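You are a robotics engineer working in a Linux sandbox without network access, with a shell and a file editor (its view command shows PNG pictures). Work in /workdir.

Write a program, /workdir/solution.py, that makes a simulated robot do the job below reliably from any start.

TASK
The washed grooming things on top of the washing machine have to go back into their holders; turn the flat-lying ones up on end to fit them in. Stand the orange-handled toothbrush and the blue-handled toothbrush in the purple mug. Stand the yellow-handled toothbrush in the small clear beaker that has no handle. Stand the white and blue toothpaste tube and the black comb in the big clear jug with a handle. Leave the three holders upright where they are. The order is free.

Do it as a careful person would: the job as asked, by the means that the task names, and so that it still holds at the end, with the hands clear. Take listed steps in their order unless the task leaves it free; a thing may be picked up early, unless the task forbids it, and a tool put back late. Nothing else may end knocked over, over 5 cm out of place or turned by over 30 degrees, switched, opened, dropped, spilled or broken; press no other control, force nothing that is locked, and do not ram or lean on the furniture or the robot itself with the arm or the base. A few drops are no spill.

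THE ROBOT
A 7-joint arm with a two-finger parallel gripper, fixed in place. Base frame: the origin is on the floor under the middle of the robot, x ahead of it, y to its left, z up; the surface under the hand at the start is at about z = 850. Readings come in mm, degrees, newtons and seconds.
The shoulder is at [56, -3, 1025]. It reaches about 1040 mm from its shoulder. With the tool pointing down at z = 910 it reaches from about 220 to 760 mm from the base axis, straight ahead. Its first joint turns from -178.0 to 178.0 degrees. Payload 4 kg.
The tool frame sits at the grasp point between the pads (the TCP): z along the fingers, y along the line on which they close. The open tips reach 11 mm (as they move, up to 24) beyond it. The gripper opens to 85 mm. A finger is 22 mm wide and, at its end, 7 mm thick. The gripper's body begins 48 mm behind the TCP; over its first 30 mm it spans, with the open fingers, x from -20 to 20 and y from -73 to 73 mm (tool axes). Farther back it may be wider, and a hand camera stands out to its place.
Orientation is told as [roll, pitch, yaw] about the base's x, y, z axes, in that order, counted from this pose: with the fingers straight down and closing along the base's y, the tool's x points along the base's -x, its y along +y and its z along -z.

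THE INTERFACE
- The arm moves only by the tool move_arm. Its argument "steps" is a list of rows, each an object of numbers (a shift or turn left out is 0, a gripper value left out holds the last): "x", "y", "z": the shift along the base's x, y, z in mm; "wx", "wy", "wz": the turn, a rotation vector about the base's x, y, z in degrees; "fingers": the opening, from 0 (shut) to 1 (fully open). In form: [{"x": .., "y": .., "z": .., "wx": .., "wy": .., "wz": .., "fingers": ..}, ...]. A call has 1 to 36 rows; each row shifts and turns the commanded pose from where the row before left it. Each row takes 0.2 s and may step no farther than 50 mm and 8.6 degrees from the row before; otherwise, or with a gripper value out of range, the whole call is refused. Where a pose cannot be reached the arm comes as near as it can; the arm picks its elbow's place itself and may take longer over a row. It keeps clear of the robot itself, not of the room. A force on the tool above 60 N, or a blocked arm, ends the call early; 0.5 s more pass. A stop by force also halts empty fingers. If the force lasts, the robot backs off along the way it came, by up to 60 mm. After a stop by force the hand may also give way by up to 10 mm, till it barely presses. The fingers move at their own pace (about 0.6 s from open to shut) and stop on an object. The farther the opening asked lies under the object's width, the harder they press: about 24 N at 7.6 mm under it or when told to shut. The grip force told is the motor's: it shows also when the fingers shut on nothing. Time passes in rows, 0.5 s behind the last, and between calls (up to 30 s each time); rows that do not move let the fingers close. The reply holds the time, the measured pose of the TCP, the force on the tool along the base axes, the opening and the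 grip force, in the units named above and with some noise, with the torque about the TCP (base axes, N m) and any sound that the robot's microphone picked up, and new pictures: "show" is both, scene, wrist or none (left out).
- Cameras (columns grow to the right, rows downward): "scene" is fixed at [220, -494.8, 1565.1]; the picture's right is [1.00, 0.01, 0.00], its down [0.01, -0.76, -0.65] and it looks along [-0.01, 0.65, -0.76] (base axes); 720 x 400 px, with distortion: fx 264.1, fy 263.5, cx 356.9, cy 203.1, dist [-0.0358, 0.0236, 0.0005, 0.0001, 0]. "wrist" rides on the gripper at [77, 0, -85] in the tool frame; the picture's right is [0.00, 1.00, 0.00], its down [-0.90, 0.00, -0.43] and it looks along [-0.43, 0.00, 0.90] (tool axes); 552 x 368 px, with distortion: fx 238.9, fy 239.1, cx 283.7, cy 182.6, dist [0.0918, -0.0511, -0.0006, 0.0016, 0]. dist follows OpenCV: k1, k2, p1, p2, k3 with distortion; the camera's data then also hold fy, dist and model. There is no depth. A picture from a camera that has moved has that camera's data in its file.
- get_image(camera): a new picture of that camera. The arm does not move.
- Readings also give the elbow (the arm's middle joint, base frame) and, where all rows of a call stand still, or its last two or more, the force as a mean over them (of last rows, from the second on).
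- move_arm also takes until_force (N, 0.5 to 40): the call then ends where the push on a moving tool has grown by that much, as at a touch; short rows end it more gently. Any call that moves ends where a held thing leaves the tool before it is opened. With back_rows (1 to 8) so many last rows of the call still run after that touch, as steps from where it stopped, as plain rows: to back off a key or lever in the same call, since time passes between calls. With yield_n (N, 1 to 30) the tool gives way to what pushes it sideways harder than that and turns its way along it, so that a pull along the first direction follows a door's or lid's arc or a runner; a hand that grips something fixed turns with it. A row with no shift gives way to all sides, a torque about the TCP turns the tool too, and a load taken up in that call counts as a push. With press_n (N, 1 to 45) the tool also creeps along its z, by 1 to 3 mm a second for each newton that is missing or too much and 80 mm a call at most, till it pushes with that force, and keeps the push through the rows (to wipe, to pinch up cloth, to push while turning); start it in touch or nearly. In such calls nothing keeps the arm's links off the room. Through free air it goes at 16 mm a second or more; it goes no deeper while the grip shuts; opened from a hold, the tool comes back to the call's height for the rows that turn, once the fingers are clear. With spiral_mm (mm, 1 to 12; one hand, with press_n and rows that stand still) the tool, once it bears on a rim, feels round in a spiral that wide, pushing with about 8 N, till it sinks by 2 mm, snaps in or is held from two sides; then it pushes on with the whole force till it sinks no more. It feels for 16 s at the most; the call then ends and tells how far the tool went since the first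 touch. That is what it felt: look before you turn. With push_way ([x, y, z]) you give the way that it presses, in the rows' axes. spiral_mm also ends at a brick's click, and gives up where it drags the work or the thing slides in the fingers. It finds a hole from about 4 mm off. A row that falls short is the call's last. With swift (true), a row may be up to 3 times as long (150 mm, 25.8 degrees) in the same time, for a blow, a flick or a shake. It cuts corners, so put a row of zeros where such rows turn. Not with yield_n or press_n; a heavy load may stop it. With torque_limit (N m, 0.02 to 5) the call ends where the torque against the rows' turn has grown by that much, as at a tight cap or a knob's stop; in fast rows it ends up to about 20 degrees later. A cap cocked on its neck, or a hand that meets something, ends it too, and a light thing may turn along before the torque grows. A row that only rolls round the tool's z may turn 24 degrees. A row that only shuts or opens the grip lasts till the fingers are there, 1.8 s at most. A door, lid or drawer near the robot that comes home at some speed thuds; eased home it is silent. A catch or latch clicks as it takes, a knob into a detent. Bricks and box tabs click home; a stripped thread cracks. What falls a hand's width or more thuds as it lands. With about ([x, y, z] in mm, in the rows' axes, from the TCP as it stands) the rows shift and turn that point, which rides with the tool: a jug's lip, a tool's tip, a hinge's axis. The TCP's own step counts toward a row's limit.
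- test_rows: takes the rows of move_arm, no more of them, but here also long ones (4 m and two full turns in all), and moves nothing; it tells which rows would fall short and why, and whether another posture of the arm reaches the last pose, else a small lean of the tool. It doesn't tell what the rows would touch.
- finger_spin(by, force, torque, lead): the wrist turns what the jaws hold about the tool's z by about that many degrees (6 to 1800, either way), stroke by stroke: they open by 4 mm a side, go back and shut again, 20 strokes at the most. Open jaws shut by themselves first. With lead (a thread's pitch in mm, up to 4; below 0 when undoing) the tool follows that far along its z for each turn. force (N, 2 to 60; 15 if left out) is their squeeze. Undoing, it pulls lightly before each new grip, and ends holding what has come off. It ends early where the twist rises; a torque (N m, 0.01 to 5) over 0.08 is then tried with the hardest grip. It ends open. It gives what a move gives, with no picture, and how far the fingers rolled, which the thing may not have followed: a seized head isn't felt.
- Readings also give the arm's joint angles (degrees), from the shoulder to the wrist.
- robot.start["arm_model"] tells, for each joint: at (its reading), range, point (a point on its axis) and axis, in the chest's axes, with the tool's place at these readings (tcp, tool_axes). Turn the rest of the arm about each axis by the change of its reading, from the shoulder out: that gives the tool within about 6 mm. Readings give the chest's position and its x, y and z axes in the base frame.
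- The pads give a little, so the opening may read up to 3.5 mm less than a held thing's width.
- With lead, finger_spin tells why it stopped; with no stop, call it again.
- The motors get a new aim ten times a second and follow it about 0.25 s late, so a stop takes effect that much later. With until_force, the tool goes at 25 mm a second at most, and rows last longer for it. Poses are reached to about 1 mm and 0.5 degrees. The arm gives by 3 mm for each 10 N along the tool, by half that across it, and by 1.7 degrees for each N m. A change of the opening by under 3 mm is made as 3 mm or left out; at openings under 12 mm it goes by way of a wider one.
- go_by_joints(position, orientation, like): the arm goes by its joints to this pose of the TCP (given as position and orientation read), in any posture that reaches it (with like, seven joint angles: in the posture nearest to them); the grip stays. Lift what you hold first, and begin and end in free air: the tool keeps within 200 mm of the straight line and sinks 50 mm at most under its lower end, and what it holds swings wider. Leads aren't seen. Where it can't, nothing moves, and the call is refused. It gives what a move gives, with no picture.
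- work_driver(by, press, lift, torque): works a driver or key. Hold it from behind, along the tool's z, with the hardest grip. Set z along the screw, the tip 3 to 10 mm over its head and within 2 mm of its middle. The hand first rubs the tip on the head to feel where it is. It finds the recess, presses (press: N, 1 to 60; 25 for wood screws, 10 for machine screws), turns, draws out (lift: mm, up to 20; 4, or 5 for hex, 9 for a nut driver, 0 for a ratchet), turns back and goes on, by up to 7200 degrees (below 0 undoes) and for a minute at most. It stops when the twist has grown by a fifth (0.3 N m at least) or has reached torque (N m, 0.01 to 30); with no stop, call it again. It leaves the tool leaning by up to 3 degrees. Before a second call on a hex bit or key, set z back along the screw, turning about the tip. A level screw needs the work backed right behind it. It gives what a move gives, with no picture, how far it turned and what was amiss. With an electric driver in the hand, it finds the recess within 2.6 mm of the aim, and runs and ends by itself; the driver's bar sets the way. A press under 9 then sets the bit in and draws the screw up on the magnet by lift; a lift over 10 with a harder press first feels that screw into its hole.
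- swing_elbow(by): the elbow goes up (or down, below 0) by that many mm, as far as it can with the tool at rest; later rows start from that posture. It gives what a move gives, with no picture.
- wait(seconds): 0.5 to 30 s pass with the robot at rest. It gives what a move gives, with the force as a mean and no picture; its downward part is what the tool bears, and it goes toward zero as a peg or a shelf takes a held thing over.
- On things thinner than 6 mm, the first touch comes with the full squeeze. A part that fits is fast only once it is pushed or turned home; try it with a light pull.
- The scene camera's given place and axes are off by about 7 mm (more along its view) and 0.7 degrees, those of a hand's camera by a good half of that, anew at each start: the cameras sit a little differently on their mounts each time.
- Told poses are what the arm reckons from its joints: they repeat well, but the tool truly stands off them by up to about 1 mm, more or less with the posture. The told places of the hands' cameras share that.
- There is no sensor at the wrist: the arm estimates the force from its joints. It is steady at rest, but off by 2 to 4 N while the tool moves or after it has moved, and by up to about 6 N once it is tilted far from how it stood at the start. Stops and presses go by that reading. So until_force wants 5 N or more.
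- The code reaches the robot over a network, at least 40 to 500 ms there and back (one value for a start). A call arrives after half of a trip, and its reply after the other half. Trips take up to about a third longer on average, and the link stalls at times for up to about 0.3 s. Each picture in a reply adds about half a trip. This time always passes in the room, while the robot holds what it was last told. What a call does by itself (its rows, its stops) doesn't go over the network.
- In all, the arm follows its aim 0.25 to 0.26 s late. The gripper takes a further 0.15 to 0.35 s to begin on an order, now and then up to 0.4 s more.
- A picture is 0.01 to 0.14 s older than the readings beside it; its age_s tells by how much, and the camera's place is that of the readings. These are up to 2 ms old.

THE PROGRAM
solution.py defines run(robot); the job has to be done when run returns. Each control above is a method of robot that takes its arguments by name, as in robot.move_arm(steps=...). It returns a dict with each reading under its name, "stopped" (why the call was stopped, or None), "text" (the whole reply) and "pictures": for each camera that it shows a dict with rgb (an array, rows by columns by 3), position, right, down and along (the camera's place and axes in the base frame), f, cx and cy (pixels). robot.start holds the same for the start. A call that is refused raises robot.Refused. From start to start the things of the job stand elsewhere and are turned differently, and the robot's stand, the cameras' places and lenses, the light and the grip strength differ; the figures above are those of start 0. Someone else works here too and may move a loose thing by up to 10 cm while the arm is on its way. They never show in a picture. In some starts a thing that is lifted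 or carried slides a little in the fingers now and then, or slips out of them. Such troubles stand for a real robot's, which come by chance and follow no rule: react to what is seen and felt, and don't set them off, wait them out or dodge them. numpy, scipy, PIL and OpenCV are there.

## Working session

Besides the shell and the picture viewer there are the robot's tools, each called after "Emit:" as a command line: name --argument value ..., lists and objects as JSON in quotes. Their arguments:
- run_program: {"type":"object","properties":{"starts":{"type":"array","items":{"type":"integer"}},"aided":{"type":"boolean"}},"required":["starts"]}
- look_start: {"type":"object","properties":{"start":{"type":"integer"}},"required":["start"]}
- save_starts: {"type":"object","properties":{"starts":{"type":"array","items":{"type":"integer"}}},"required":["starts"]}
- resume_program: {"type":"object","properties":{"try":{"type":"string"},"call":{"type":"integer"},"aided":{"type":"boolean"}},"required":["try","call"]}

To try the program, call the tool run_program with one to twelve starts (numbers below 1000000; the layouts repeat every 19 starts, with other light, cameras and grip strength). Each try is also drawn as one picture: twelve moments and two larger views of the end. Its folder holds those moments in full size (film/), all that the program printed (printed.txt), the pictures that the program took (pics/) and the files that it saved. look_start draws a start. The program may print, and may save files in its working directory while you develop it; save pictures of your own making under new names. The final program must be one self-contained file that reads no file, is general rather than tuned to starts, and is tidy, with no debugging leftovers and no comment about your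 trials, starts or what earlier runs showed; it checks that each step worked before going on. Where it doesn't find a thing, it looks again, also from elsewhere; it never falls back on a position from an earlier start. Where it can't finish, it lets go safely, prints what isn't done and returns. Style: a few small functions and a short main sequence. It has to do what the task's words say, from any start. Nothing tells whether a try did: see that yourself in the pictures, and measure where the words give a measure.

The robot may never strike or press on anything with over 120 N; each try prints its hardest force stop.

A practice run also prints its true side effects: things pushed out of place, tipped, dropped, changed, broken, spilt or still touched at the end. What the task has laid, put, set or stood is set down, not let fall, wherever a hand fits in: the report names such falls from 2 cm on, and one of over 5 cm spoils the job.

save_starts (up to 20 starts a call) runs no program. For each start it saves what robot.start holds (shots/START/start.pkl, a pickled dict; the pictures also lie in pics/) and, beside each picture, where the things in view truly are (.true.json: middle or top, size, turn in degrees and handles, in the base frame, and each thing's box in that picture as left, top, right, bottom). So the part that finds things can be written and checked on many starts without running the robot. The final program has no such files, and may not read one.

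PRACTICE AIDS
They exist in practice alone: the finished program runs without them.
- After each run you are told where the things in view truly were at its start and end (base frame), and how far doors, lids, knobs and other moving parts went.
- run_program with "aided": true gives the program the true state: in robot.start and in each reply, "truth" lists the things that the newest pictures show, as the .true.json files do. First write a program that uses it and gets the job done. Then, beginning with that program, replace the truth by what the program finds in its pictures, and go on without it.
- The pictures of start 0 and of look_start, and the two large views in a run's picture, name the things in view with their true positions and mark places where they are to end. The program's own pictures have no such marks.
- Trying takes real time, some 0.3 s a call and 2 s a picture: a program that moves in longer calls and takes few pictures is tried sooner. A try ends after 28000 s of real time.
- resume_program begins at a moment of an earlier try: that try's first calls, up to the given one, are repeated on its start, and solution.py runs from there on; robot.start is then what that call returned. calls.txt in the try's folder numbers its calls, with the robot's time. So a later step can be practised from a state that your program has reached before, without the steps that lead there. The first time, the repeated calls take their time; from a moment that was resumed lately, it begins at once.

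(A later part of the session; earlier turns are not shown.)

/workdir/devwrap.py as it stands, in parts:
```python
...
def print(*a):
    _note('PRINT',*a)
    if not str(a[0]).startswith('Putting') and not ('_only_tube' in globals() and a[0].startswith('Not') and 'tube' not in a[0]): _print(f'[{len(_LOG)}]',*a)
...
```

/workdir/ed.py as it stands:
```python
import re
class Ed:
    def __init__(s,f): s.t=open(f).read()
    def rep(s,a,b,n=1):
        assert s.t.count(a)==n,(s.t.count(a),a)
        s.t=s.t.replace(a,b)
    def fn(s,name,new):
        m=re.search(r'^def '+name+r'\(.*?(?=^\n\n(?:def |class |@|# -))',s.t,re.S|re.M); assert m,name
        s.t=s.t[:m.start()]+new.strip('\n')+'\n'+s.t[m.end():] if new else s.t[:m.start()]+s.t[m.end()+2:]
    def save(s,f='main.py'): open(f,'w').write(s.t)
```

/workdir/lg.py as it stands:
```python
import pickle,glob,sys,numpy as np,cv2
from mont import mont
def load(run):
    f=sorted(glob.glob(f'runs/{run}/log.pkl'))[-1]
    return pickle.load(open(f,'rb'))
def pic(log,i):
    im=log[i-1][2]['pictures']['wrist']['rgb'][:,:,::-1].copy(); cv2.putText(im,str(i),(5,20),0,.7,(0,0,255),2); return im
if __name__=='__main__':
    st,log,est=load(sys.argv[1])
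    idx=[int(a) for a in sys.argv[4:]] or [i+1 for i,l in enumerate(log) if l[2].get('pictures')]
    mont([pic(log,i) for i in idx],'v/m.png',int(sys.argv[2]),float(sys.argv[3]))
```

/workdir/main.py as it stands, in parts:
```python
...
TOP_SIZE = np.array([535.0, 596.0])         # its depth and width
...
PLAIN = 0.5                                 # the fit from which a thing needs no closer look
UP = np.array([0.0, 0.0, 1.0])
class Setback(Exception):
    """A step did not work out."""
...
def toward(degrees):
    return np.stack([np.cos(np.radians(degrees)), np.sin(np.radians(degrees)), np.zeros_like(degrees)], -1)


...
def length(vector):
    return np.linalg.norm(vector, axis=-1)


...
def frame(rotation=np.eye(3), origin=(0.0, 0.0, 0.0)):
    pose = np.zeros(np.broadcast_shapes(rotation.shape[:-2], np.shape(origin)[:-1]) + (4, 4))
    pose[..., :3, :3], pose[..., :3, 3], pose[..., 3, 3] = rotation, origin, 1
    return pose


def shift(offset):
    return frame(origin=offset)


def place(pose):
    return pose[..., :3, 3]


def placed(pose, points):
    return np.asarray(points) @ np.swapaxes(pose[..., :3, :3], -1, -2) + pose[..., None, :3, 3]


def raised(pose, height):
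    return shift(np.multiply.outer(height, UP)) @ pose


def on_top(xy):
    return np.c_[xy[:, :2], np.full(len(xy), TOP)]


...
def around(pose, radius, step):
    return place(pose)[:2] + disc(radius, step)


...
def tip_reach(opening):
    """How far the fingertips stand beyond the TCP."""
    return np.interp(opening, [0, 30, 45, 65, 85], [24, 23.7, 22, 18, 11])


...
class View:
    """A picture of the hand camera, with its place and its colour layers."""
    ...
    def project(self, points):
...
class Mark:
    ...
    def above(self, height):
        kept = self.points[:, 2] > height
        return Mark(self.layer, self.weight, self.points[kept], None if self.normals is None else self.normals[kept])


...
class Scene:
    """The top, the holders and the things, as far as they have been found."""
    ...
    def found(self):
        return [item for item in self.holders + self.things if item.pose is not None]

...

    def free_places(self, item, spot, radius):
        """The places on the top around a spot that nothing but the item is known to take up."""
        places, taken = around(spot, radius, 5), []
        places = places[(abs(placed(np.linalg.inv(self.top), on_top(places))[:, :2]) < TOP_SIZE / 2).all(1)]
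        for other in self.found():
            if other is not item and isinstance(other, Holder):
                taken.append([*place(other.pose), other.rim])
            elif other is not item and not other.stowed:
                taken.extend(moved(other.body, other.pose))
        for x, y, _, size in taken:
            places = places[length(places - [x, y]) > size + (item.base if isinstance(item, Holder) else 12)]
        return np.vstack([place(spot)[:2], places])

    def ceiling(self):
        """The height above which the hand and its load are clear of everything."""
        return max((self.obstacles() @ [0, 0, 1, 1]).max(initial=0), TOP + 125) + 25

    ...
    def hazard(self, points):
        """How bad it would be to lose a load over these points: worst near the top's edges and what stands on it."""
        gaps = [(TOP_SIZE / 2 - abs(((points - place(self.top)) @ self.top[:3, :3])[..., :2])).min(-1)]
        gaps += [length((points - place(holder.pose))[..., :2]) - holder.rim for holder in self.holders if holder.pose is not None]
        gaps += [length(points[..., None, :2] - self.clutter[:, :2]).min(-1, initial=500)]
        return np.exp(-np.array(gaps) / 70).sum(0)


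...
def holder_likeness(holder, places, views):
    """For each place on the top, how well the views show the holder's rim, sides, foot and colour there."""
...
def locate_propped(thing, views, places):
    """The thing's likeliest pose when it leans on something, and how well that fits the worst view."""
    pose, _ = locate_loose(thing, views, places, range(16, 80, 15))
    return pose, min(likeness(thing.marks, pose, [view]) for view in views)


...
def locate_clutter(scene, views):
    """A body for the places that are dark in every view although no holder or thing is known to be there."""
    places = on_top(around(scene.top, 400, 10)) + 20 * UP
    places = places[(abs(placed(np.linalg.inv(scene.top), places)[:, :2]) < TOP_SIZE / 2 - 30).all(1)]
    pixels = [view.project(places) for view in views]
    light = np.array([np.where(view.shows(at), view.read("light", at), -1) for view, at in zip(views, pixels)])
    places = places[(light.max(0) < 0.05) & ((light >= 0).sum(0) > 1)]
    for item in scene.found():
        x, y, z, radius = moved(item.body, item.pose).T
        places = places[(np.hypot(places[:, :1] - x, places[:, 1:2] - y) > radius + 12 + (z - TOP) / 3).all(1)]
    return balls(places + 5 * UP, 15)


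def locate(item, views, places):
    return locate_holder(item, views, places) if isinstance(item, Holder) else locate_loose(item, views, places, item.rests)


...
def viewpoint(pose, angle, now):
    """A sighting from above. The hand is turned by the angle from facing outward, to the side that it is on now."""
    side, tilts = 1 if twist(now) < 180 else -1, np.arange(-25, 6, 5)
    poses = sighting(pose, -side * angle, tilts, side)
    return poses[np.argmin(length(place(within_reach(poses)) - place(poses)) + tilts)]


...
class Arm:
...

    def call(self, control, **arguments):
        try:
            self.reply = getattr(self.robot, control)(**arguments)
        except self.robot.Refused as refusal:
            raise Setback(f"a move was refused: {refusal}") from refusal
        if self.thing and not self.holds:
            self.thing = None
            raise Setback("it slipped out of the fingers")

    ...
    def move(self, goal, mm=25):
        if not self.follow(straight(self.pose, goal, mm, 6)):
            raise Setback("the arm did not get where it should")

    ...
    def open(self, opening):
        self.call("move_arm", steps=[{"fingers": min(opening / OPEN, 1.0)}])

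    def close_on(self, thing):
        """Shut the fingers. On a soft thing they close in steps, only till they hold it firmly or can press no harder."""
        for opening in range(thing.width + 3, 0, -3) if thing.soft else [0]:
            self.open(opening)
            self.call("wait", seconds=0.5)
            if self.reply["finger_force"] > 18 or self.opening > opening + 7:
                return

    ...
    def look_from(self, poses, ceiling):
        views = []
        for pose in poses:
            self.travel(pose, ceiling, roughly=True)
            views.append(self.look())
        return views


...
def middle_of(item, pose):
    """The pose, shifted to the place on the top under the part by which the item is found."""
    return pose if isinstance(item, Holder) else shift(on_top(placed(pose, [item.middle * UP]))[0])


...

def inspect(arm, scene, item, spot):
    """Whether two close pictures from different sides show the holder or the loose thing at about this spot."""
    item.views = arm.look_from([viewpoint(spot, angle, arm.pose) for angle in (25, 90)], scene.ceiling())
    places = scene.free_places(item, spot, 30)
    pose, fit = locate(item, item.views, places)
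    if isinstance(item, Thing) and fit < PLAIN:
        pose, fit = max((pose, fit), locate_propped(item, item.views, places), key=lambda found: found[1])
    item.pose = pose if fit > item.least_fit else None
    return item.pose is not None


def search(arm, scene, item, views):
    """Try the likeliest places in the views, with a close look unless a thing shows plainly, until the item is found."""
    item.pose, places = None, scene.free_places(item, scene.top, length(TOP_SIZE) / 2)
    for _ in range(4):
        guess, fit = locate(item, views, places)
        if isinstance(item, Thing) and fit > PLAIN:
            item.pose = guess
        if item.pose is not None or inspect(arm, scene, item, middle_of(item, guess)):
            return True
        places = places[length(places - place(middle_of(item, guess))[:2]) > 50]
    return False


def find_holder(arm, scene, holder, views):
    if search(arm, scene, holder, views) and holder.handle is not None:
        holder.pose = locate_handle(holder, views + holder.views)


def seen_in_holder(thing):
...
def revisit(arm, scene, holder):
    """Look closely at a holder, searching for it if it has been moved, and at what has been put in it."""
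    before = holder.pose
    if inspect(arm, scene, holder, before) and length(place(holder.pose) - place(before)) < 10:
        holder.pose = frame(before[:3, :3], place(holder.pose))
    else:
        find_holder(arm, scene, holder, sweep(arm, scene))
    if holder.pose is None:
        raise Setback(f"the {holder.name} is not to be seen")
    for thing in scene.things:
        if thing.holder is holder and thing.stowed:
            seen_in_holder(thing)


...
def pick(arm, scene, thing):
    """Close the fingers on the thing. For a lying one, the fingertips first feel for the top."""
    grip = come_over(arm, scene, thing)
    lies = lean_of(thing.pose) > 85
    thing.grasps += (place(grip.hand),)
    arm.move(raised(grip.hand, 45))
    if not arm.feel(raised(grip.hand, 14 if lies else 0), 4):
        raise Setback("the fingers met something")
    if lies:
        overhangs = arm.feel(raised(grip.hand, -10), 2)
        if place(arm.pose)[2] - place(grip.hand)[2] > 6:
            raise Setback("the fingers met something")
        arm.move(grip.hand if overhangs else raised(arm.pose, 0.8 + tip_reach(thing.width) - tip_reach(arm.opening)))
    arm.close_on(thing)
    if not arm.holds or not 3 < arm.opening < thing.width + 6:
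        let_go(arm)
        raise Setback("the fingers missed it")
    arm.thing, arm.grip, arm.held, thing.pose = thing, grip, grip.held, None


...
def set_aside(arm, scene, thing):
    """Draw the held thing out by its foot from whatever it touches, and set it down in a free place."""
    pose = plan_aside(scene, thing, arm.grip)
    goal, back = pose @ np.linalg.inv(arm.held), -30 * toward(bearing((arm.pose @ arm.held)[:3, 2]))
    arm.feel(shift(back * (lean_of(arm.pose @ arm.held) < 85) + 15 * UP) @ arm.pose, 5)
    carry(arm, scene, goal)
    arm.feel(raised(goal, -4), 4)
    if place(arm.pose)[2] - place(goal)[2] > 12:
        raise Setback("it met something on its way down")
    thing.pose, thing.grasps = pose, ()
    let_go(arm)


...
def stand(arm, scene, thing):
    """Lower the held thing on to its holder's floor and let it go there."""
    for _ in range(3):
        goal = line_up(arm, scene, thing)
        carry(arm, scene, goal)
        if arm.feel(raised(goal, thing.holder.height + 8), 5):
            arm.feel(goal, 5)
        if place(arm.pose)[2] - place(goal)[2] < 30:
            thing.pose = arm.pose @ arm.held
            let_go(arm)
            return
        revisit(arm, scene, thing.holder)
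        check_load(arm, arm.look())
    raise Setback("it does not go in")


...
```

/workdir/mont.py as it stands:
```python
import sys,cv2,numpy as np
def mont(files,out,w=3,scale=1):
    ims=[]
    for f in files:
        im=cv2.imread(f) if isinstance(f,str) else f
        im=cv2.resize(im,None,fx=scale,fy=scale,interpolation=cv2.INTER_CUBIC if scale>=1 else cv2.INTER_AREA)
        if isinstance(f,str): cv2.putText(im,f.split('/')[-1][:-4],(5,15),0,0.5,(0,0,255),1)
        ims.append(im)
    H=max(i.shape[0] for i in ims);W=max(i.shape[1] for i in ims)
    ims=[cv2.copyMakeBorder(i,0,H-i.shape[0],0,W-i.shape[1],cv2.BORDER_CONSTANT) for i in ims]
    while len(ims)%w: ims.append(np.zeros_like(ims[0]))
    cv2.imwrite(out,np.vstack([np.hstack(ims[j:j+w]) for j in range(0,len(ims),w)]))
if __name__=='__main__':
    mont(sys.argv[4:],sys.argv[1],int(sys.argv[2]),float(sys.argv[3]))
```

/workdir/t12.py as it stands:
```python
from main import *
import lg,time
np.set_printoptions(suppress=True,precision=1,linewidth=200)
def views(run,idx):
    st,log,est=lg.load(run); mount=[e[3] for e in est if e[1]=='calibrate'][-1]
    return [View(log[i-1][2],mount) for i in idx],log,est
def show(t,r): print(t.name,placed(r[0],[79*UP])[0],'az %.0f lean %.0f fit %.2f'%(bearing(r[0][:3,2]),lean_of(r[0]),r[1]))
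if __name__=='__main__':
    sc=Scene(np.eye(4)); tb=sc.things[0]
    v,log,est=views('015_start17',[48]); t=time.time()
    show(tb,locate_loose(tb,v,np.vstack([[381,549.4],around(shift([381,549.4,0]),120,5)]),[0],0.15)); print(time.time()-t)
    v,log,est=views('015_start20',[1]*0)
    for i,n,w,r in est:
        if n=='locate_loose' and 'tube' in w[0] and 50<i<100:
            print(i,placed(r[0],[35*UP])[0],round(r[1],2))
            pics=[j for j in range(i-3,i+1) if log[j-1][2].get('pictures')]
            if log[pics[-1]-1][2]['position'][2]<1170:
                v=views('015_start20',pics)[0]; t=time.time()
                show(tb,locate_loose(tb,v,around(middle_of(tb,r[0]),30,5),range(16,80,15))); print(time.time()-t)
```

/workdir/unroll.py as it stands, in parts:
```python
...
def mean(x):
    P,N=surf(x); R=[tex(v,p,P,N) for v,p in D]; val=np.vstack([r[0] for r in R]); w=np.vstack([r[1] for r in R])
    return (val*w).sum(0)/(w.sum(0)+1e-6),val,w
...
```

```bash
cd /workdir && cat > mg.py <<'EOF'
"""least fits per run"""
import lg,sys,re,numpy as np,collections
for run in sys.argv[1:]:
    st,log,est=lg.load(run); D=collections.defaultdict(list)
    for i,n,w,r in est:
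        if n in('locate_top','locate_holder','locate_loose','locate_stowed','locate_held'):
            k=n[7:11]+('-'+w[0].split()[-1][:4].replace('toot','br') if w else '')
            D[k].append(float(r[1]))
    for l in open(f'runs/{run}/dbg.txt'):
        m=re.search(r'still (\w+) (\S+)',l)
        if m: D['st-'+m[1][:3]].append(float(m[2]))
    print(run[-2:],' '.join(f'{k} {min(v)*100:.0f}' for k,v in sorted(D.items())))
EOF
python3 mg.py 028_start3{0,1,2,3,4} 030_start{36,37,38,39,40,41,42,43,44,45,46,47}
```

```text
30 held-br 60 held-comb 48 held-tube 88 hold-beak 61 hold-jug 50 hold-mug 94 loos-br 77 loos-comb 53 loos-tube 65 st-bea 70 st-jug 43 st-mug 110 stow-br 89 stow-comb 53 stow-tube 16 top 182
31 held-br 56 held-comb 41 held-tube 61 hold-beak 28 hold-jug 43 hold-mug 96 loos-br 79 loos-comb 68 loos-tube 48 st-bea 43 st-jug 35 st-mug 104 stow-br 76 stow-comb 58 stow-tube 6 top 177
32 held-br 58 held-comb 52 held-tube 79 hold-beak 41 hold-jug 40 hold-mug 102 loos-br 73 loos-comb 68 loos-tube 42 st-bea 63 st-jug 28 st-mug 108 stow-br 84 stow-comb 55 stow-tube 10 top 161
33 held-br 55 held-comb 49 held-tube 74 hold-beak 36 hold-jug 42 hold-mug 98 loos-br 74 loos-comb 58 loos-tube 61 st-bea 38 st-jug 44 st-mug 109 stow-br 76 stow-comb 38 stow-tube 13 top 164
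34 held-br 53 held-comb 60 held-tube 85 hold-beak 37 hold-jug 42 hold-mug 97 loos-br 73 loos-comb 63 loos-tube 64 st-bea 54 st-jug 37 st-mug 104 stow-br 74 stow-comb 51 stow-tube 6 top 165
36 held-br 58 held-comb 47 held-tube 59 hold-beak 41 hold-jug 45 hold-mug 91 loos-br 72 loos-comb 63 loos-tube 39 st-bea 42 st-jug 41 st-mug 107 stow-br 79 stow-comb 45 stow-tube 5 top 172
37 held-br 53 held-comb 42 held-tube 79 hold-beak 48 hold-jug 49 hold-mug 82 loos-br 76 loos-comb 50 loos-tube 68 st-bea 71 st-jug 36 st-mug 100 stow-br 86 stow-comb 54 stow-tube 9 top 107
38 held-br 65 held-comb 53 held-tube 56 hold-beak 37 hold-jug 26 hold-mug 95 loos-br 78 loos-comb 66 loos-tube 35 st-bea 72 st-jug 20 st-mug 85 stow-br 89 stow-comb 38 stow-tube 14 top 176
39 held-br 64 held-comb 50 held-tube 81 hold-beak 23 hold-jug 46 hold-mug 93 loos-br 69 loos-comb 58 loos-tube 48 st-bea 28 st-jug 47 st-mug 106 stow-br 75 stow-comb 52 stow-tube 13 top 163
40 held-br 59 held-comb 41 held-tube 73 hold-beak 30 hold-jug 50 hold-mug 100 loos-br 79 loos-comb 68 loos-tube 63 st-bea 51 st-jug 51 st-mug 98 stow-br 77 stow-comb 33 stow-tube 13 top 114
41 held-br 66 held-comb 49 held-tube 87 hold-beak 38 hold-jug 43 hold-mug 87 loos-br 73 loos-comb 64 loos-tube 65 st-bea 36 st-jug 44 st-mug 95 stow-br 77 stow-comb 45 stow-tube 7 top 128
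42 held-br 57 held-comb 51 held-tube 57 hold-beak 33 hold-jug 26 hold-mug 91 loos-br 76 loos-comb 57 loos-tube 66 st-bea 45 st-jug 21 st-mug 95 stow-br 78 stow-comb 42 stow-tube 13 top 143
43 held-br 56 held-comb 42 held-tube 72 hold-beak 31 hold-jug 37 hold-mug 100 loos-br 74 loos-comb 63 loos-tube 46 st-bea 45 st-jug 47 st-mug 103 stow-br 71 stow-comb 51 stow-tube 11 top 183
44 held-br 60 held-comb 47 held-tube 86 hold-beak 39 hold-jug 54 hold-mug 89 loos-br 73 loos-comb 61 loos-tube 58 st-bea 66 st-jug 41 st-mug 105 stow-br 84 stow-comb 56 stow-tube 6 top 155
45 held-br 58 held-comb 43 held-tube 67 hold-beak 38 hold-jug 36 hold-mug 97 loos-br 68 loos-comb 63 loos-tube 32 st-bea 43 st-jug 32 st-mug 99 stow-br 79 stow-comb 47 stow-tube 10 top 173
46 held-br 55 held-comb 49 held-tube 62 hold-beak 33 hold-jug 31 hold-mug 99 loos-br 75 loos-comb 55 loos-tube 62 st-bea 38 st-jug 15 st-mug 108 stow-br 81 stow-comb 52 stow-tube 12 top 175
47 held-br 59 held-comb 42 held-tube 71 hold-beak 35 hold-jug 45 hold-mug 90 loos-br 74 loos-comb 65 loos-tube 50 st-bea 35 st-jug 43 st-mug 97 stow-br 77 stow-comb 34 stow-tube 7 top 183
```

```bash
cd /workdir && grep -h "locate_loose comb\|plan_grip comb" runs/030_start37/dbg.txt | cut -c1-120; sed -n '/^\[11[5-9] /,/^\[13[2] /p' runs/030_start37/dbg.txt | sed 's/j \[[^]]*\]//' | grep -v "locate\|plan" | cut -c1-120; echo; grep -h "blue tooth" runs/030_start41/dbg.txt | cut -c1-120; echo; grep -h "beaker" runs/030_start39/dbg.txt | cut -c1-120; echo;  grep -h "jug" runs/030_start46/dbg.txt runs/030_start38/dbg.txt runs/030_start42/dbg.txt| grep -v PRINT | cut -c1-100
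```

```text
[39 178s] locate_loose comb <[421.9 160.4 852.5] z-az 133 lean 90 x-az 135> 0.71 (7.6s)
[71 312s] plan_grip comb hand [412.9 170.2 876.1 -47.3  40. ] held [ 97.2   0.  112.3] open 54 (0.6s)
[75 323s] locate_loose comb <[423.4 160.8 852.5] z-az 132 lean 90 x-az 141> 0.50 (0.5s)
[75 323s] plan_grip comb hand [414.4 170.7 876.1 -47.6  40. ] held [ 97.2  -0.  112.3] open 54 (0.6s)
[77 329s] locate_loose comb <[425.2 161.1 852.5] z-az 133 lean 90 x-az 127> 0.60 (0.5s)
[77 329s] plan_grip comb hand [416.1 170.9 876.1 -47.   40. ] held [ 97.2   0.  112.3] open 54 (0.5s)
[113 433s] locate_loose comb <[310.3 276.5 852.5] z-az -46 lean 90 x-az -45> 0.68 (3.3s)
[113 435s] plan_grip comb hand [ 319.6  266.9  876.1 -226.1   40. ] held [ 97.2   0.  112.3] open 54 (0.6s)
[118 460s] locate_loose comb <[310.2 275.2 852.5] z-az -46 lean 90 x-az -45> 0.69 (0.6s)
[118 461s] plan_grip comb hand [ 319.4  265.6  876.1 -226.1   40. ] held [ 97.2  -0.  112.3] open 54 (0.7s)
[120 466s] locate_loose comb <[310.2 274.6 852.5] z-az -46 lean 90 x-az -45> 0.67 (0.8s)
[120 467s] plan_grip comb hand [ 319.4  265.   876.1 -226.1   40. ] held [ 97.2   0.  112.3] open 54 (1.1s)
[115 456s]    move_arm 22 t 270.4 [ 319.7  266.7 1050.5 -225.9   40.1]  F [1.5, 0.5, -3.3] w 85.1 f 0.0  
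[116 457s]    move_arm 1 t 271.6 [ 319.7  267.  1050.6 -226.4   40. ]  F [1.7, 0.7, -2.8] w 54.3 f 0.1  
[117 458s]    move_arm 2 t 272.6 [ 319.   266.5 1005.1 -226.    40.4]  F [1.0, 1.2, -3.2] w 54.3 f 0.1  
[119 464s]    move_arm 4 t 276.2 [ 319.9  265.7  925.7 -225.9   40.1]  F [2.2, 0.3, -3.4] w 54.3 f 0.0  
[121 469s]    move_arm 1 t 279.1 [ 319.5  265.8  920.7 -226.4   40. ]  F [1.7, -0.1, -1.8] w 54.3 f 0.1  
[122 472s]    move_arm 8 t 281.3 [ 319.   264.3  890.7 -225.9   40.1]  F [2.9, -0.8, -1.0] w 54.3 f 0.1  
[123 476s]    move_arm 13 t 284.5 [ 319.6  265.4  872.4 -226.5   39.7]  F [0.8, 0.4, -1.2] w 54.3 f 0.2 stopped in row 1
[124 477s]    wait 0 t 285.6 [ 319.8  265.4  872.4 -226.5   39.7]  F [1.0, 0.3, -1.7] w 54.3 f 0.0  
[125 478s]    move_arm 1 t 286.4 [ 319.4  265.3  876.9 -226.4   39.7]  F [0.9, -0.3, -3.1] w 54.3 f 0.1  
[126 480s]    move_arm 1 t 288.1 [ 319.3  265.3  877.1 -226.6   39.8]  F [0.1, -0.8, 0.3] w 32.7 f 40.2  
[127 482s]    wait 0 t 289.2 [ 319.3  265.3  877.1 -226.6   39.8]  F [0.1, -0.8, 0.5] w 32.7 f 40.1  
[128 485s]    move_arm 5 t 290.8 [ 319.   265.4  917.  -226.4   39.7]  F [2.2, -0.9, -3.5] w 32.7 f 39.6  
[130 507s]    move_arm 32 t 300.3 [ 439.1  253.  1013.8 -110.    -0. ]  F [1.5, -1.1, -0.9] w 32.7 f 39.6  
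[131 520s]    move_arm 31 t 307.1 [ 559.4  238.6 1049.    -6.7  -54.8]  F [2.1, -0.5, -0.1] w 32.7 f 39.0  
[132 522s] still jug 0.45

[39 174s] locate_loose blue toothbrush <[497.3 159.  856. ] z-az -45 lean 90 x-az -56> 0.90 (5.6s)
[100 527s] PRINT Putting the blue toothbrush in the mug.
[100 528s] plan_grip blue toothbrush hand [547.2 109.1 876.9 -45.   15. ] held [62.7 -0.  38.5] open 32.0 (1.1s)
[104 543s] locate_loose blue toothbrush <[495.6 160.1 856. ] z-az -45 lean 90 x-az -56> 0.92 (0.3s)
[104 544s] plan_grip blue toothbrush hand [545.5 110.2 876.9 -45.   15. ] held [62.7 -0.  38.5] open 32.0 (0.7s)
[106 549s] locate_loose blue toothbrush <[495.5 161.2 856. ] z-az -45 lean 90 x-az -56> 0.89 (0.6s)
[106 552s] plan_grip blue toothbrush hand [545.4 111.3 876.9 -45.   15. ] held [62.7 -0.  38.5] open 32.0 (2.2s)
[113 574s] plan_aside blue toothbrush <[379.7 288.  856. ] z-az -40 lean 90 x-az -27> (2.4s)
[119 602s] plan_grip blue toothbrush hand [474.6 208.4 877.2 -40.   20. ] held [109.1   0.   62.3] open 32 (0.6s)
[123 614s] locate_loose blue toothbrush <[379.2 289.1 856. ] z-az -40 lean 90 x-az -27> 0.91 (0.9s)
[123 616s] plan_grip blue toothbrush hand [473.9 209.3 877.2 -40.1  20. ] held [109.1   0.   62.3] open 32 (1.7s)
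[125 623s] locate_loose blue toothbrush <[379.1 288.6 856. ] z-az -39 lean 90 x-az -34> 0.95 (0.5s)
[125 623s] plan_grip blue toothbrush hand [474.9 210.2 877.2 -39.3  20. ] held [109.1  -0.   62.3] open 32 (0.8s)
[134 648s] locate_held blue toothbrush <[108.7  -0.5  64. ] z-az 180 lean 111 x-az 180> 0.80 (0.1s)
[134 649s] plan_setting blue toothbrush <[557.9 342.6 981.9] z-az -29 lean 119 x-az 151> (1.0s)
[134 649s] plan_halt blue toothbrush <[ 362.6  303.9 1049.1] z-az -18 lean 125 x-az 162> (0.1s)
[136 663s] locate_held blue toothbrush <[110.1  -0.   62.7] z-az 180 lean 110 x-az 180> 0.79 (0.1s)
[136 663s] plan_setting blue toothbrush <[557.8 342.8 982.5] z-az -18 lean 118 x-az 162> (0.4s)
[148 711s] locate_stowed blue toothbrush <[541.9 355.9 854. ] z-az -29 lean 27 x-az -176> 0.98 (0.5s)
[177 816s] locate_stowed blue toothbrush <[541.8 353.2 854. ] z-az -31 lean 27 x-az 12> 1.02 (0.8s)
[233 1015s] locate_stowed blue toothbrush <[541.8 353.7 854. ] z-az -32 lean 26 x-az 12> 0.98 (0.5s)

[29 98s] locate_holder beaker <[501.9 776.9 850. ] z-az 0 lean 0 x-az 0> 0.31 (6.2s)
[33 114s] locate_holder beaker <[496.7 748.8 850. ] z-az 0 lean 0 x-az 0> 0.23 (0.3s)
[33 122s] locate_holder beaker <[270.2 498.4 850. ] z-az 0 lean 0 x-az 0> 0.30 (8.1s)
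[37 135s] locate_holder beaker <[264.2 496.9 850. ] z-az 0 lean 0 x-az 0> 0.32 (0.4s)
[156 610s] PRINT Putting the yellow toothbrush in the beaker.
[173 659s] still beaker 0.28
[185 702s] locate_holder beaker <[263.9 497.6 850. ] z-az 0 lean 0 x-az 0> 0.28 (0.0s)
[208 771s] locate_holder beaker <[263.8 497.8 850. ] z-az 0 lean 0 x-az 0> 0.38 (4.1s)
[212 785s] locate_holder beaker <[264.  496.7 850. ] z-az 0 lean 0 x-az 0> 0.30 (0.1s)

[25 89s] locate_holder jug <[596.7 341.  850. ] z-az 0 lean 0 x-az 0> 0.50 (8.0s)
[29 102s] locate_holder jug <[594.6 338.6 850. ] z-az 0 lean 0 x-az 0> 0.39 (0.2s)
[29 102s] locate_handle jug <[594.6 338.6 850. ] z-az 0 lean 0 x-az 72> (0.0s)
[54 270s] still jug 0.15
[58 288s] locate_holder jug <[588.4 347.3 850. ] z-az 0 lean 0 x-az 0> 0.41 (0.1s)
[71 351s] locate_holder jug <[594.7 341.5 850. ] z-az 0 lean 0 x-az 0> 0.37 (1.7s)
[75 373s] locate_holder jug <[594.7 338.7 850. ] z-az 0 lean 0 x-az 0> 0.39 (0.1s)
[75 373s] locate_handle jug <[594.7 338.7 850. ] z-az 0 lean 0 x-az 76> (0.0s)
[88 417s] locate_holder jug <[595.7 344.2 850. ] z-az 0 lean 0 x-az 0> 0.34 (0.0s)
[105 476s] still jug 0.31
[117 523s] locate_holder jug <[597.2 342.3 850. ] z-az 0 lean 0 x-az 0> 0.33 (0.0s)
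[223 869s] locate_holder jug <[596.6 340.4 850. ] z-az 0 lean 0 x-az 0> 0.46 (2.0s)
[227 883s] locate_holder jug <[597.1 342.1 850. ] z-az 0 lean 0 x-az 0> 0.31 (0.1s)
[227 883s] locate_handle jug <[597.1 342.1 850. ] z-az 0 lean 0 x-az 72> (0.0s)
[25 98s] locate_holder jug <[ 618.2 -231.4  850. ] z-az 0 lean 0 x-az 0> 0.48 (7.5s)
[29 113s] locate_holder jug <[ 612.8 -233.6  850. ] z-az 0 lean 0 x-az 0> 0.37 (0.3s)
[29 113s] locate_handle jug <[ 612.8 -233.6  850. ] z-az 0 lean 0 x-az 12> (0.0s)
[58 298s] still jug 0.20
[62 315s] locate_holder jug <[ 619.3 -227.1  850. ] z-az 0 lean 0 x-az 0> 0.50 (0.1s)
[75 370s] locate_holder jug <[ 618.8 -229.6  850. ] z-az 0 lean 0 x-az 0> 0.27 (0.0s)
[93 441s] still jug 0.36
[105 497s] locate_holder jug <[ 618.1 -228.8  850. ] z-az 0 lean 0 x-az 0> 0.26 (0.0s)
[211 852s] locate_holder jug <[ 616.7 -230.1  850. ] z-az 0 lean 0 x-az 0> 0.45 (2.5s)
[215 865s] locate_holder jug <[ 614.5 -234.   850. ] z-az 0 lean 0 x-az 0> 0.38 (0.1s)
[215 865s] locate_handle jug <[ 614.5 -234.   850. ] z-az 0 lean 0 x-az 12> (0.0s)
[25 77s] locate_holder jug <[652.5 325.4 850. ] z-az 0 lean 0 x-az 0> 0.50 (2.4s)
[29 91s] locate_holder jug <[648.7 324.1 850. ] z-az 0 lean 0 x-az 0> 0.46 (0.1s)
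[29 91s] locate_handle jug <[648.7 324.1 850. ] z-az 0 lean 0 x-az 48> (0.0s)
[52 233s] still jug 0.24
[56 249s] locate_holder jug <[650.7 329.1 850. ] z-az 0 lean 0 x-az 0> 0.40 (0.1s)
[69 310s] locate_holder jug <[648.4 332.2 850. ] z-az 0 lean 0 x-az 0> 0.30 (0.0s)
[87 387s] still jug 0.21
[91 406s] locate_holder jug <[641.6 332.7 850. ] z-az 0 lean 0 x-az 0> 0.36 (0.1s)
[104 470s] locate_holder jug <[642.8 328.  850. ] z-az 0 lean 0 x-az 0> 0.26 (0.0s)
[211 824s] locate_holder jug <[651.9 324.7 850. ] z-az 0 lean 0 x-az 0> 0.51 (3.9s)
[215 837s] locate_holder jug <[647.4 323.2 850. ] z-az 0 lean 0 x-az 0> 0.39 (0.1s)
[215 837s] locate_handle jug <[647.4 323.2 850. ] z-az 0 lean 0 x-az 0> (0.0s)
```

```bash
cd /workdir && cat > t28.py <<'EOF'
from t12 import *
from mont import mont
v,log,est=views('030_start39',[31,33,35,37]); b=Scene(np.eye(4)).holders[2]; ims=[]
for k,w in enumerate(v):
    im=cv2.resize(w.camera['rgb'][:,:,::-1],None,fx=1.2,fy=1.2); p=np.array([[496.7,748.8,850],[264.2,496.9,850]][k//2])
    for r,z in ((b.rim,b.height),(b.base,0)):
        for q in w.project(p+r*toward(np.arange(0,360,20.))+z*UP): cv2.circle(im,tuple((q*1.2).round().astype(int).tolist()),1,(0,0,255),-1)
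    ims.append(im)
mont(ims,'v/m.png',2,1.0)
EOF
python3 t28.py; python3 - <<EOF
import lg,glob,numpy as np
from main import *
out=[]
for d in sorted(glob.glob('runs/02[89]*')+glob.glob('runs/030*')):
    st,log,est=lg.load(d[5:])
    for i,(n,k,r) in enumerate(log):
        if 'until_force' in k and len(k['steps']) in (12,13) and abs(k['steps'][1]['z'])<2.1 and r['finger_force']<2 and r['stopped']:
            j,w,g=[(j,w,g) for j,n2,w,g in est if n2=='plan_grip' and j<=i][-1]
            out.append((w[0][-4:],round(log[i+1][2]['position'][2]-g[0][2,3],1),round(log[i+2][2]['position'][2]-g[0][2,3],1)))
for n in('comb','rush'):
    a=np.array([o[1:] for o in out if o[0]==n]); print(n,len(a),'touch',np.sort(a[:,0])[[0,1,len(a)//2,-3,-2,-1]],'close',np.sort(a[:,1])[[0,1,len(a)//2,-3,-2,-1]])
EOF
```

```text
comb 22 touch [-4.2 -4.2 -3.6 -3.4 -3.3 -0.1] close [-0.2 -0.2  0.5  0.9  1.   3.8]
rush 64 touch [-1.8 -1.8 -1.5 -1.  -1.  -1. ] close [-0.8 -0.8 -0.4  0.1  0.1  0.1]
```

View /workdir/v/m.png

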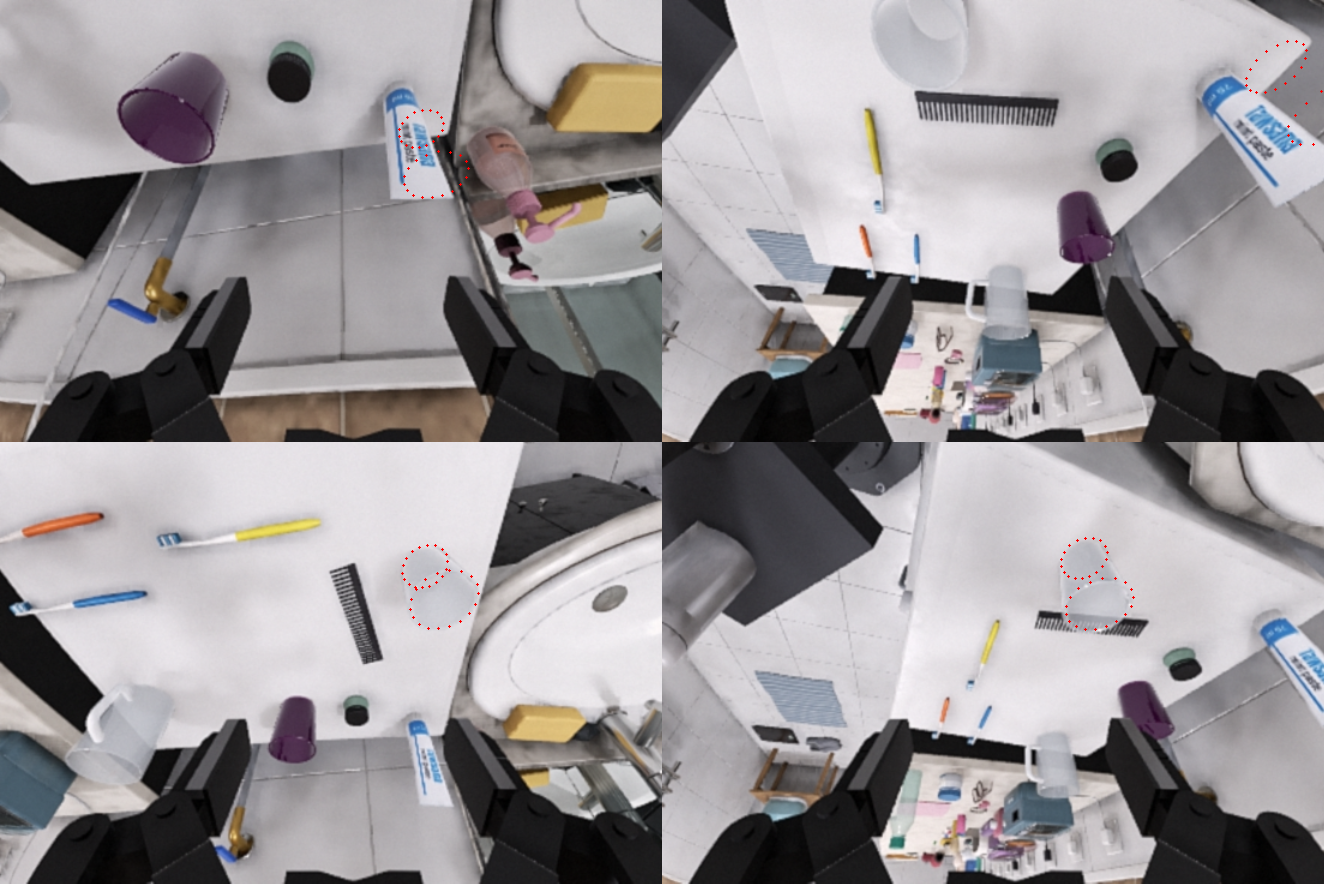

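```bash
cd /workdir && cp main.py main_v9.py && cat > p11.py <<'EOF'
from ed import Ed
e=Ed('main_v9.py')
e.fn('inspect','''
def inspect(arm, scene, item, spot):
    """Take two close pictures of a spot from different sides. Gives the item's pose there, its fit and the pictures."""
    views = arm.look_from([viewpoint(spot, angle, arm.pose) for angle in (25, 90)], scene.ceiling())
    places = scene.free_places(item, spot, 30)
    pose, fit = locate(item, views, places)
    if isinstance(item, Thing) and fit < PLAIN:
        pose, fit = max((pose, fit), locate_propped(item, views, places), key=lambda found: found[1])
    return pose, fit, views
''')
e.fn('search','''
def search(arm, scene, item, views):
    """Try the likeliest places in the views, with a close look unless a thing shows plainly, and keep the best find."""
    item.pose, best, places = None, item.least_fit, scene.free_places(item, scene.top, length(TOP_SIZE) / 2)
    for _ in range(4):
        pose, fit = locate(item, views, places)
        if item.pose is not None and fit < item.least_fit:
            break
        spot, seen_in = middle_of(item, pose), views
        if isinstance(item, Holder) or fit < PLAIN:
            pose, fit, seen_in = inspect(arm, scene, item, spot)
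        if fit > best:
            item.pose, item.views, best = pose, seen_in, fit
        if best > item.least_fit + 0.1:
            break
        places = places[length(places - place(spot)[:2]) > 50]
    return item.pose is not None
''')
e.rep('''    before = holder.pose
    if inspect(arm, scene, holder, before) and length(place(holder.pose) - place(before)) < 10:
        holder.pose = frame(before[:3, :3], place(holder.pose))
''','''    pose, fit, holder.views = inspect(arm, scene, holder, holder.pose)
    if fit > holder.least_fit and length(place(pose) - place(holder.pose)) < 12:
        holder.pose = frame(holder.pose[:3, :3], place(pose))
''')
e.rep('''        places, taken = around(spot, radius, 5), []
        places = places[(abs(placed(np.linalg.inv(self.top), on_top(places))[:, :2]) < TOP_SIZE / 2).all(1)]
''','''        places, taken, needed = around(spot, radius, 5), [], item.base if isinstance(item, Holder) else 12
        places = places[self.edge_gap(on_top(places)) > needed - 12]
''')
e.rep('''size + (item.base if isinstance(item, Holder) else 12)]''','''size + needed]''')
e.rep('''    def free_places(self''','''    def edge_gap(self, points):
        """How far the points lie inside the top's edges."""
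        return (TOP_SIZE / 2 - abs(((points - place(self.top)) @ self.top[:3, :3])[..., :2])).min(-1)

    def free_places(self''')
e.rep('''        gaps = [(TOP_SIZE / 2 - abs(((points - place(self.top)) @ self.top[:3, :3])[..., :2])).min(-1)]
''','''        gaps = [self.edge_gap(points)]
''')
e.rep('''    places = places[(abs(placed(np.linalg.inv(scene.top), places)[:, :2]) < TOP_SIZE / 2 - 30).all(1)]
''','''    places = places[scene.edge_gap(places) > 30]
''')
e.rep('''        if place(arm.pose)[2] - place(grip.hand)[2] > 6:
            raise Setback("the fingers met something")
        arm.move(grip.hand if overhangs else raised(arm.pose, 0.8 + tip_reach(thing.width) - tip_reach(arm.opening)))
''','''        if arm.above(grip.hand) > 6:
            raise Setback("the fingers met something")
        height = arm.above(grip.hand) + 0.8 + tip_reach(thing.width) - tip_reach(arm.opening)
        arm.move(raised(grip.hand, 0 if overhangs else min(height, 1)))
''')
e.rep('''    if place(arm.pose)[2] - place(goal)[2] > 12:''','''    if arm.above(goal) > 12:''')
e.rep('''        if place(arm.pose)[2] - place(goal)[2] < 30:''','''        if arm.above(goal) < 30:''')
e.rep('''    def call(self, control''','''    def above(self, pose):
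        return place(self.pose)[2] - place(pose)[2]

    def call(self, control''')
e.rep('''or self.opening > opening + 7:''','''or self.holds and self.opening > opening + 7:''')
e.save()
EOF
python3 p11.py; cat > t29.py <<'EOF'
"""still_there at halts: true place vs displaced, by radius"""
from t12 import *
import glob,collections
rng=np.random.default_rng(0); R=collections.defaultdict(list)
for d in sorted(glob.glob('runs/028*')+glob.glob('runs/030*')):
    run=d[5:]; st,log,est=lg.load(run); H={h.name:h for h in Scene(np.eye(4)).holders}; mount=[e[3] for e in est if e[1]=='calibrate'][-1]
    for i,n,w,r in est:
        if n=='locate_holder' and r[1]>H[w[0]].least_fit: H[w[0]].pose=r[0]
        if n=='plan_halt':
            j=next(j for j in range(i,i+6) if log[j][2].get('pictures')); v=View(log[j][2],mount)
            h=H[{'toothpaste tube':'jug','comb':'jug','yellow toothbrush':'beaker'}.get(w[0],'mug')]
            for rad in (4,6,8):
                f=lambda P: holder_likeness(h,on_top(around(P,rad,2)),[v]).max()
                R[h.name,rad,'true'].append(f(h.pose))
                R[h.name,rad,'moved']+=[f(shift(rng.uniform(25,100)*toward(np.float64(rng.uniform(0,360))))@h.pose) for _ in range(20)]
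for k,v in sorted(R.items()): print(k,len(v),'pass %.3f'%np.mean(np.array(v)>H[k[0]].least_fit),np.percentile(v,[0,10,50,90,100]).round(2).tolist())
EOF
python3 t29.py
python3 - <<EOF
from t12 import *
import glob
for d in sorted(glob.glob('runs/028*')+glob.glob('runs/030*')):
    st,log,est=lg.load(d[5:]); sc=Scene([r[0] for j,n,w,r in est if n=='locate_top'][-1])
    print(d[-2:],[(w[0],int(sc.edge_gap(place(r[0])))) for j,n,w,r in est if n=='locate_holder' and j<45 and sc.edge_gap(place(r[0]))<75],end='; ')
EOF
```

```text
('beaker', 4, 'moved') 360 pass 0.025 [-0.43, -0.02, 0.06, 0.17, 0.31]
('beaker', 4, 'true') 18 pass 1.000 [0.28, 0.36, 0.45, 0.71, 0.72]
('beaker', 6, 'moved') 360 pass 0.039 [-0.49, -0.01, 0.08, 0.19, 0.35]
('beaker', 6, 'true') 18 pass 1.000 [0.32, 0.38, 0.47, 0.71, 0.72]
('beaker', 8, 'moved') 360 pass 0.025 [-0.36, 0.01, 0.09, 0.19, 0.29]
('beaker', 8, 'true') 18 pass 1.000 [0.32, 0.39, 0.5, 0.71, 0.72]
('jug', 4, 'moved') 720 pass 0.014 [-0.38, -0.05, 0.07, 0.17, 0.34]
('jug', 4, 'true') 36 pass 0.889 [0.15, 0.25, 0.42, 0.49, 0.58]
('jug', 6, 'moved') 720 pass 0.022 [-0.41, -0.03, 0.09, 0.19, 0.4]
('jug', 6, 'true') 36 pass 0.917 [0.16, 0.28, 0.43, 0.5, 0.58]
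('jug', 8, 'moved') 720 pass 0.039 [-0.22, 0.0, 0.11, 0.21, 0.41]
('jug', 8, 'true') 36 pass 0.944 [0.2, 0.29, 0.44, 0.51, 0.62]
('mug', 4, 'moved') 720 pass 0.004 [-0.19, -0.01, 0.19, 0.43, 0.79]
('mug', 4, 'true') 36 pass 1.000 [0.83, 0.94, 1.05, 1.1, 1.12]
('mug', 6, 'moved') 720 pass 0.015 [-0.18, 0.03, 0.23, 0.48, 0.88]
('mug', 6, 'true') 36 pass 1.000 [0.83, 0.97, 1.05, 1.1, 1.12]
('mug', 8, 'moved') 720 pass 0.011 [-0.19, 0.05, 0.24, 0.51, 0.84]
('mug', 8, 'true') 36 pass 1.000 [0.83, 0.97, 1.05, 1.1, 1.12]
30 [('beaker', 41), ('beaker', 39)]; 31 []; 32 [('beaker', 58), ('beaker', 58)]; 33 []; 34 []; 35 [('mug', 48), ('mug', 56), ('beaker', 48), ('beaker', 49)]; 36 [('beaker', 34), ('beaker', 34)]; 37 [('mug', 40), ('mug', 34)]; 38 [('beaker', 68), ('beaker', 66)]; 39 [('jug', 71), ('jug', 70), ('beaker', -3), ('beaker', 17)]; 40 [('jug', 52), ('jug', 50)]; 41 [('jug', 70), ('jug', 72), ('beaker', 70), ('beaker', 70)]; 42 [('beaker', 72)]; 43 [('beaker', 64), ('beaker', 70)]; 44 [('mug', 65), ('mug', 72), ('jug', 31), ('jug', 31), ('beaker', 47), ('beaker', 47)]; 45 []; 46 []; 47 [('mug', 34), ('mug', 41)]; 
```

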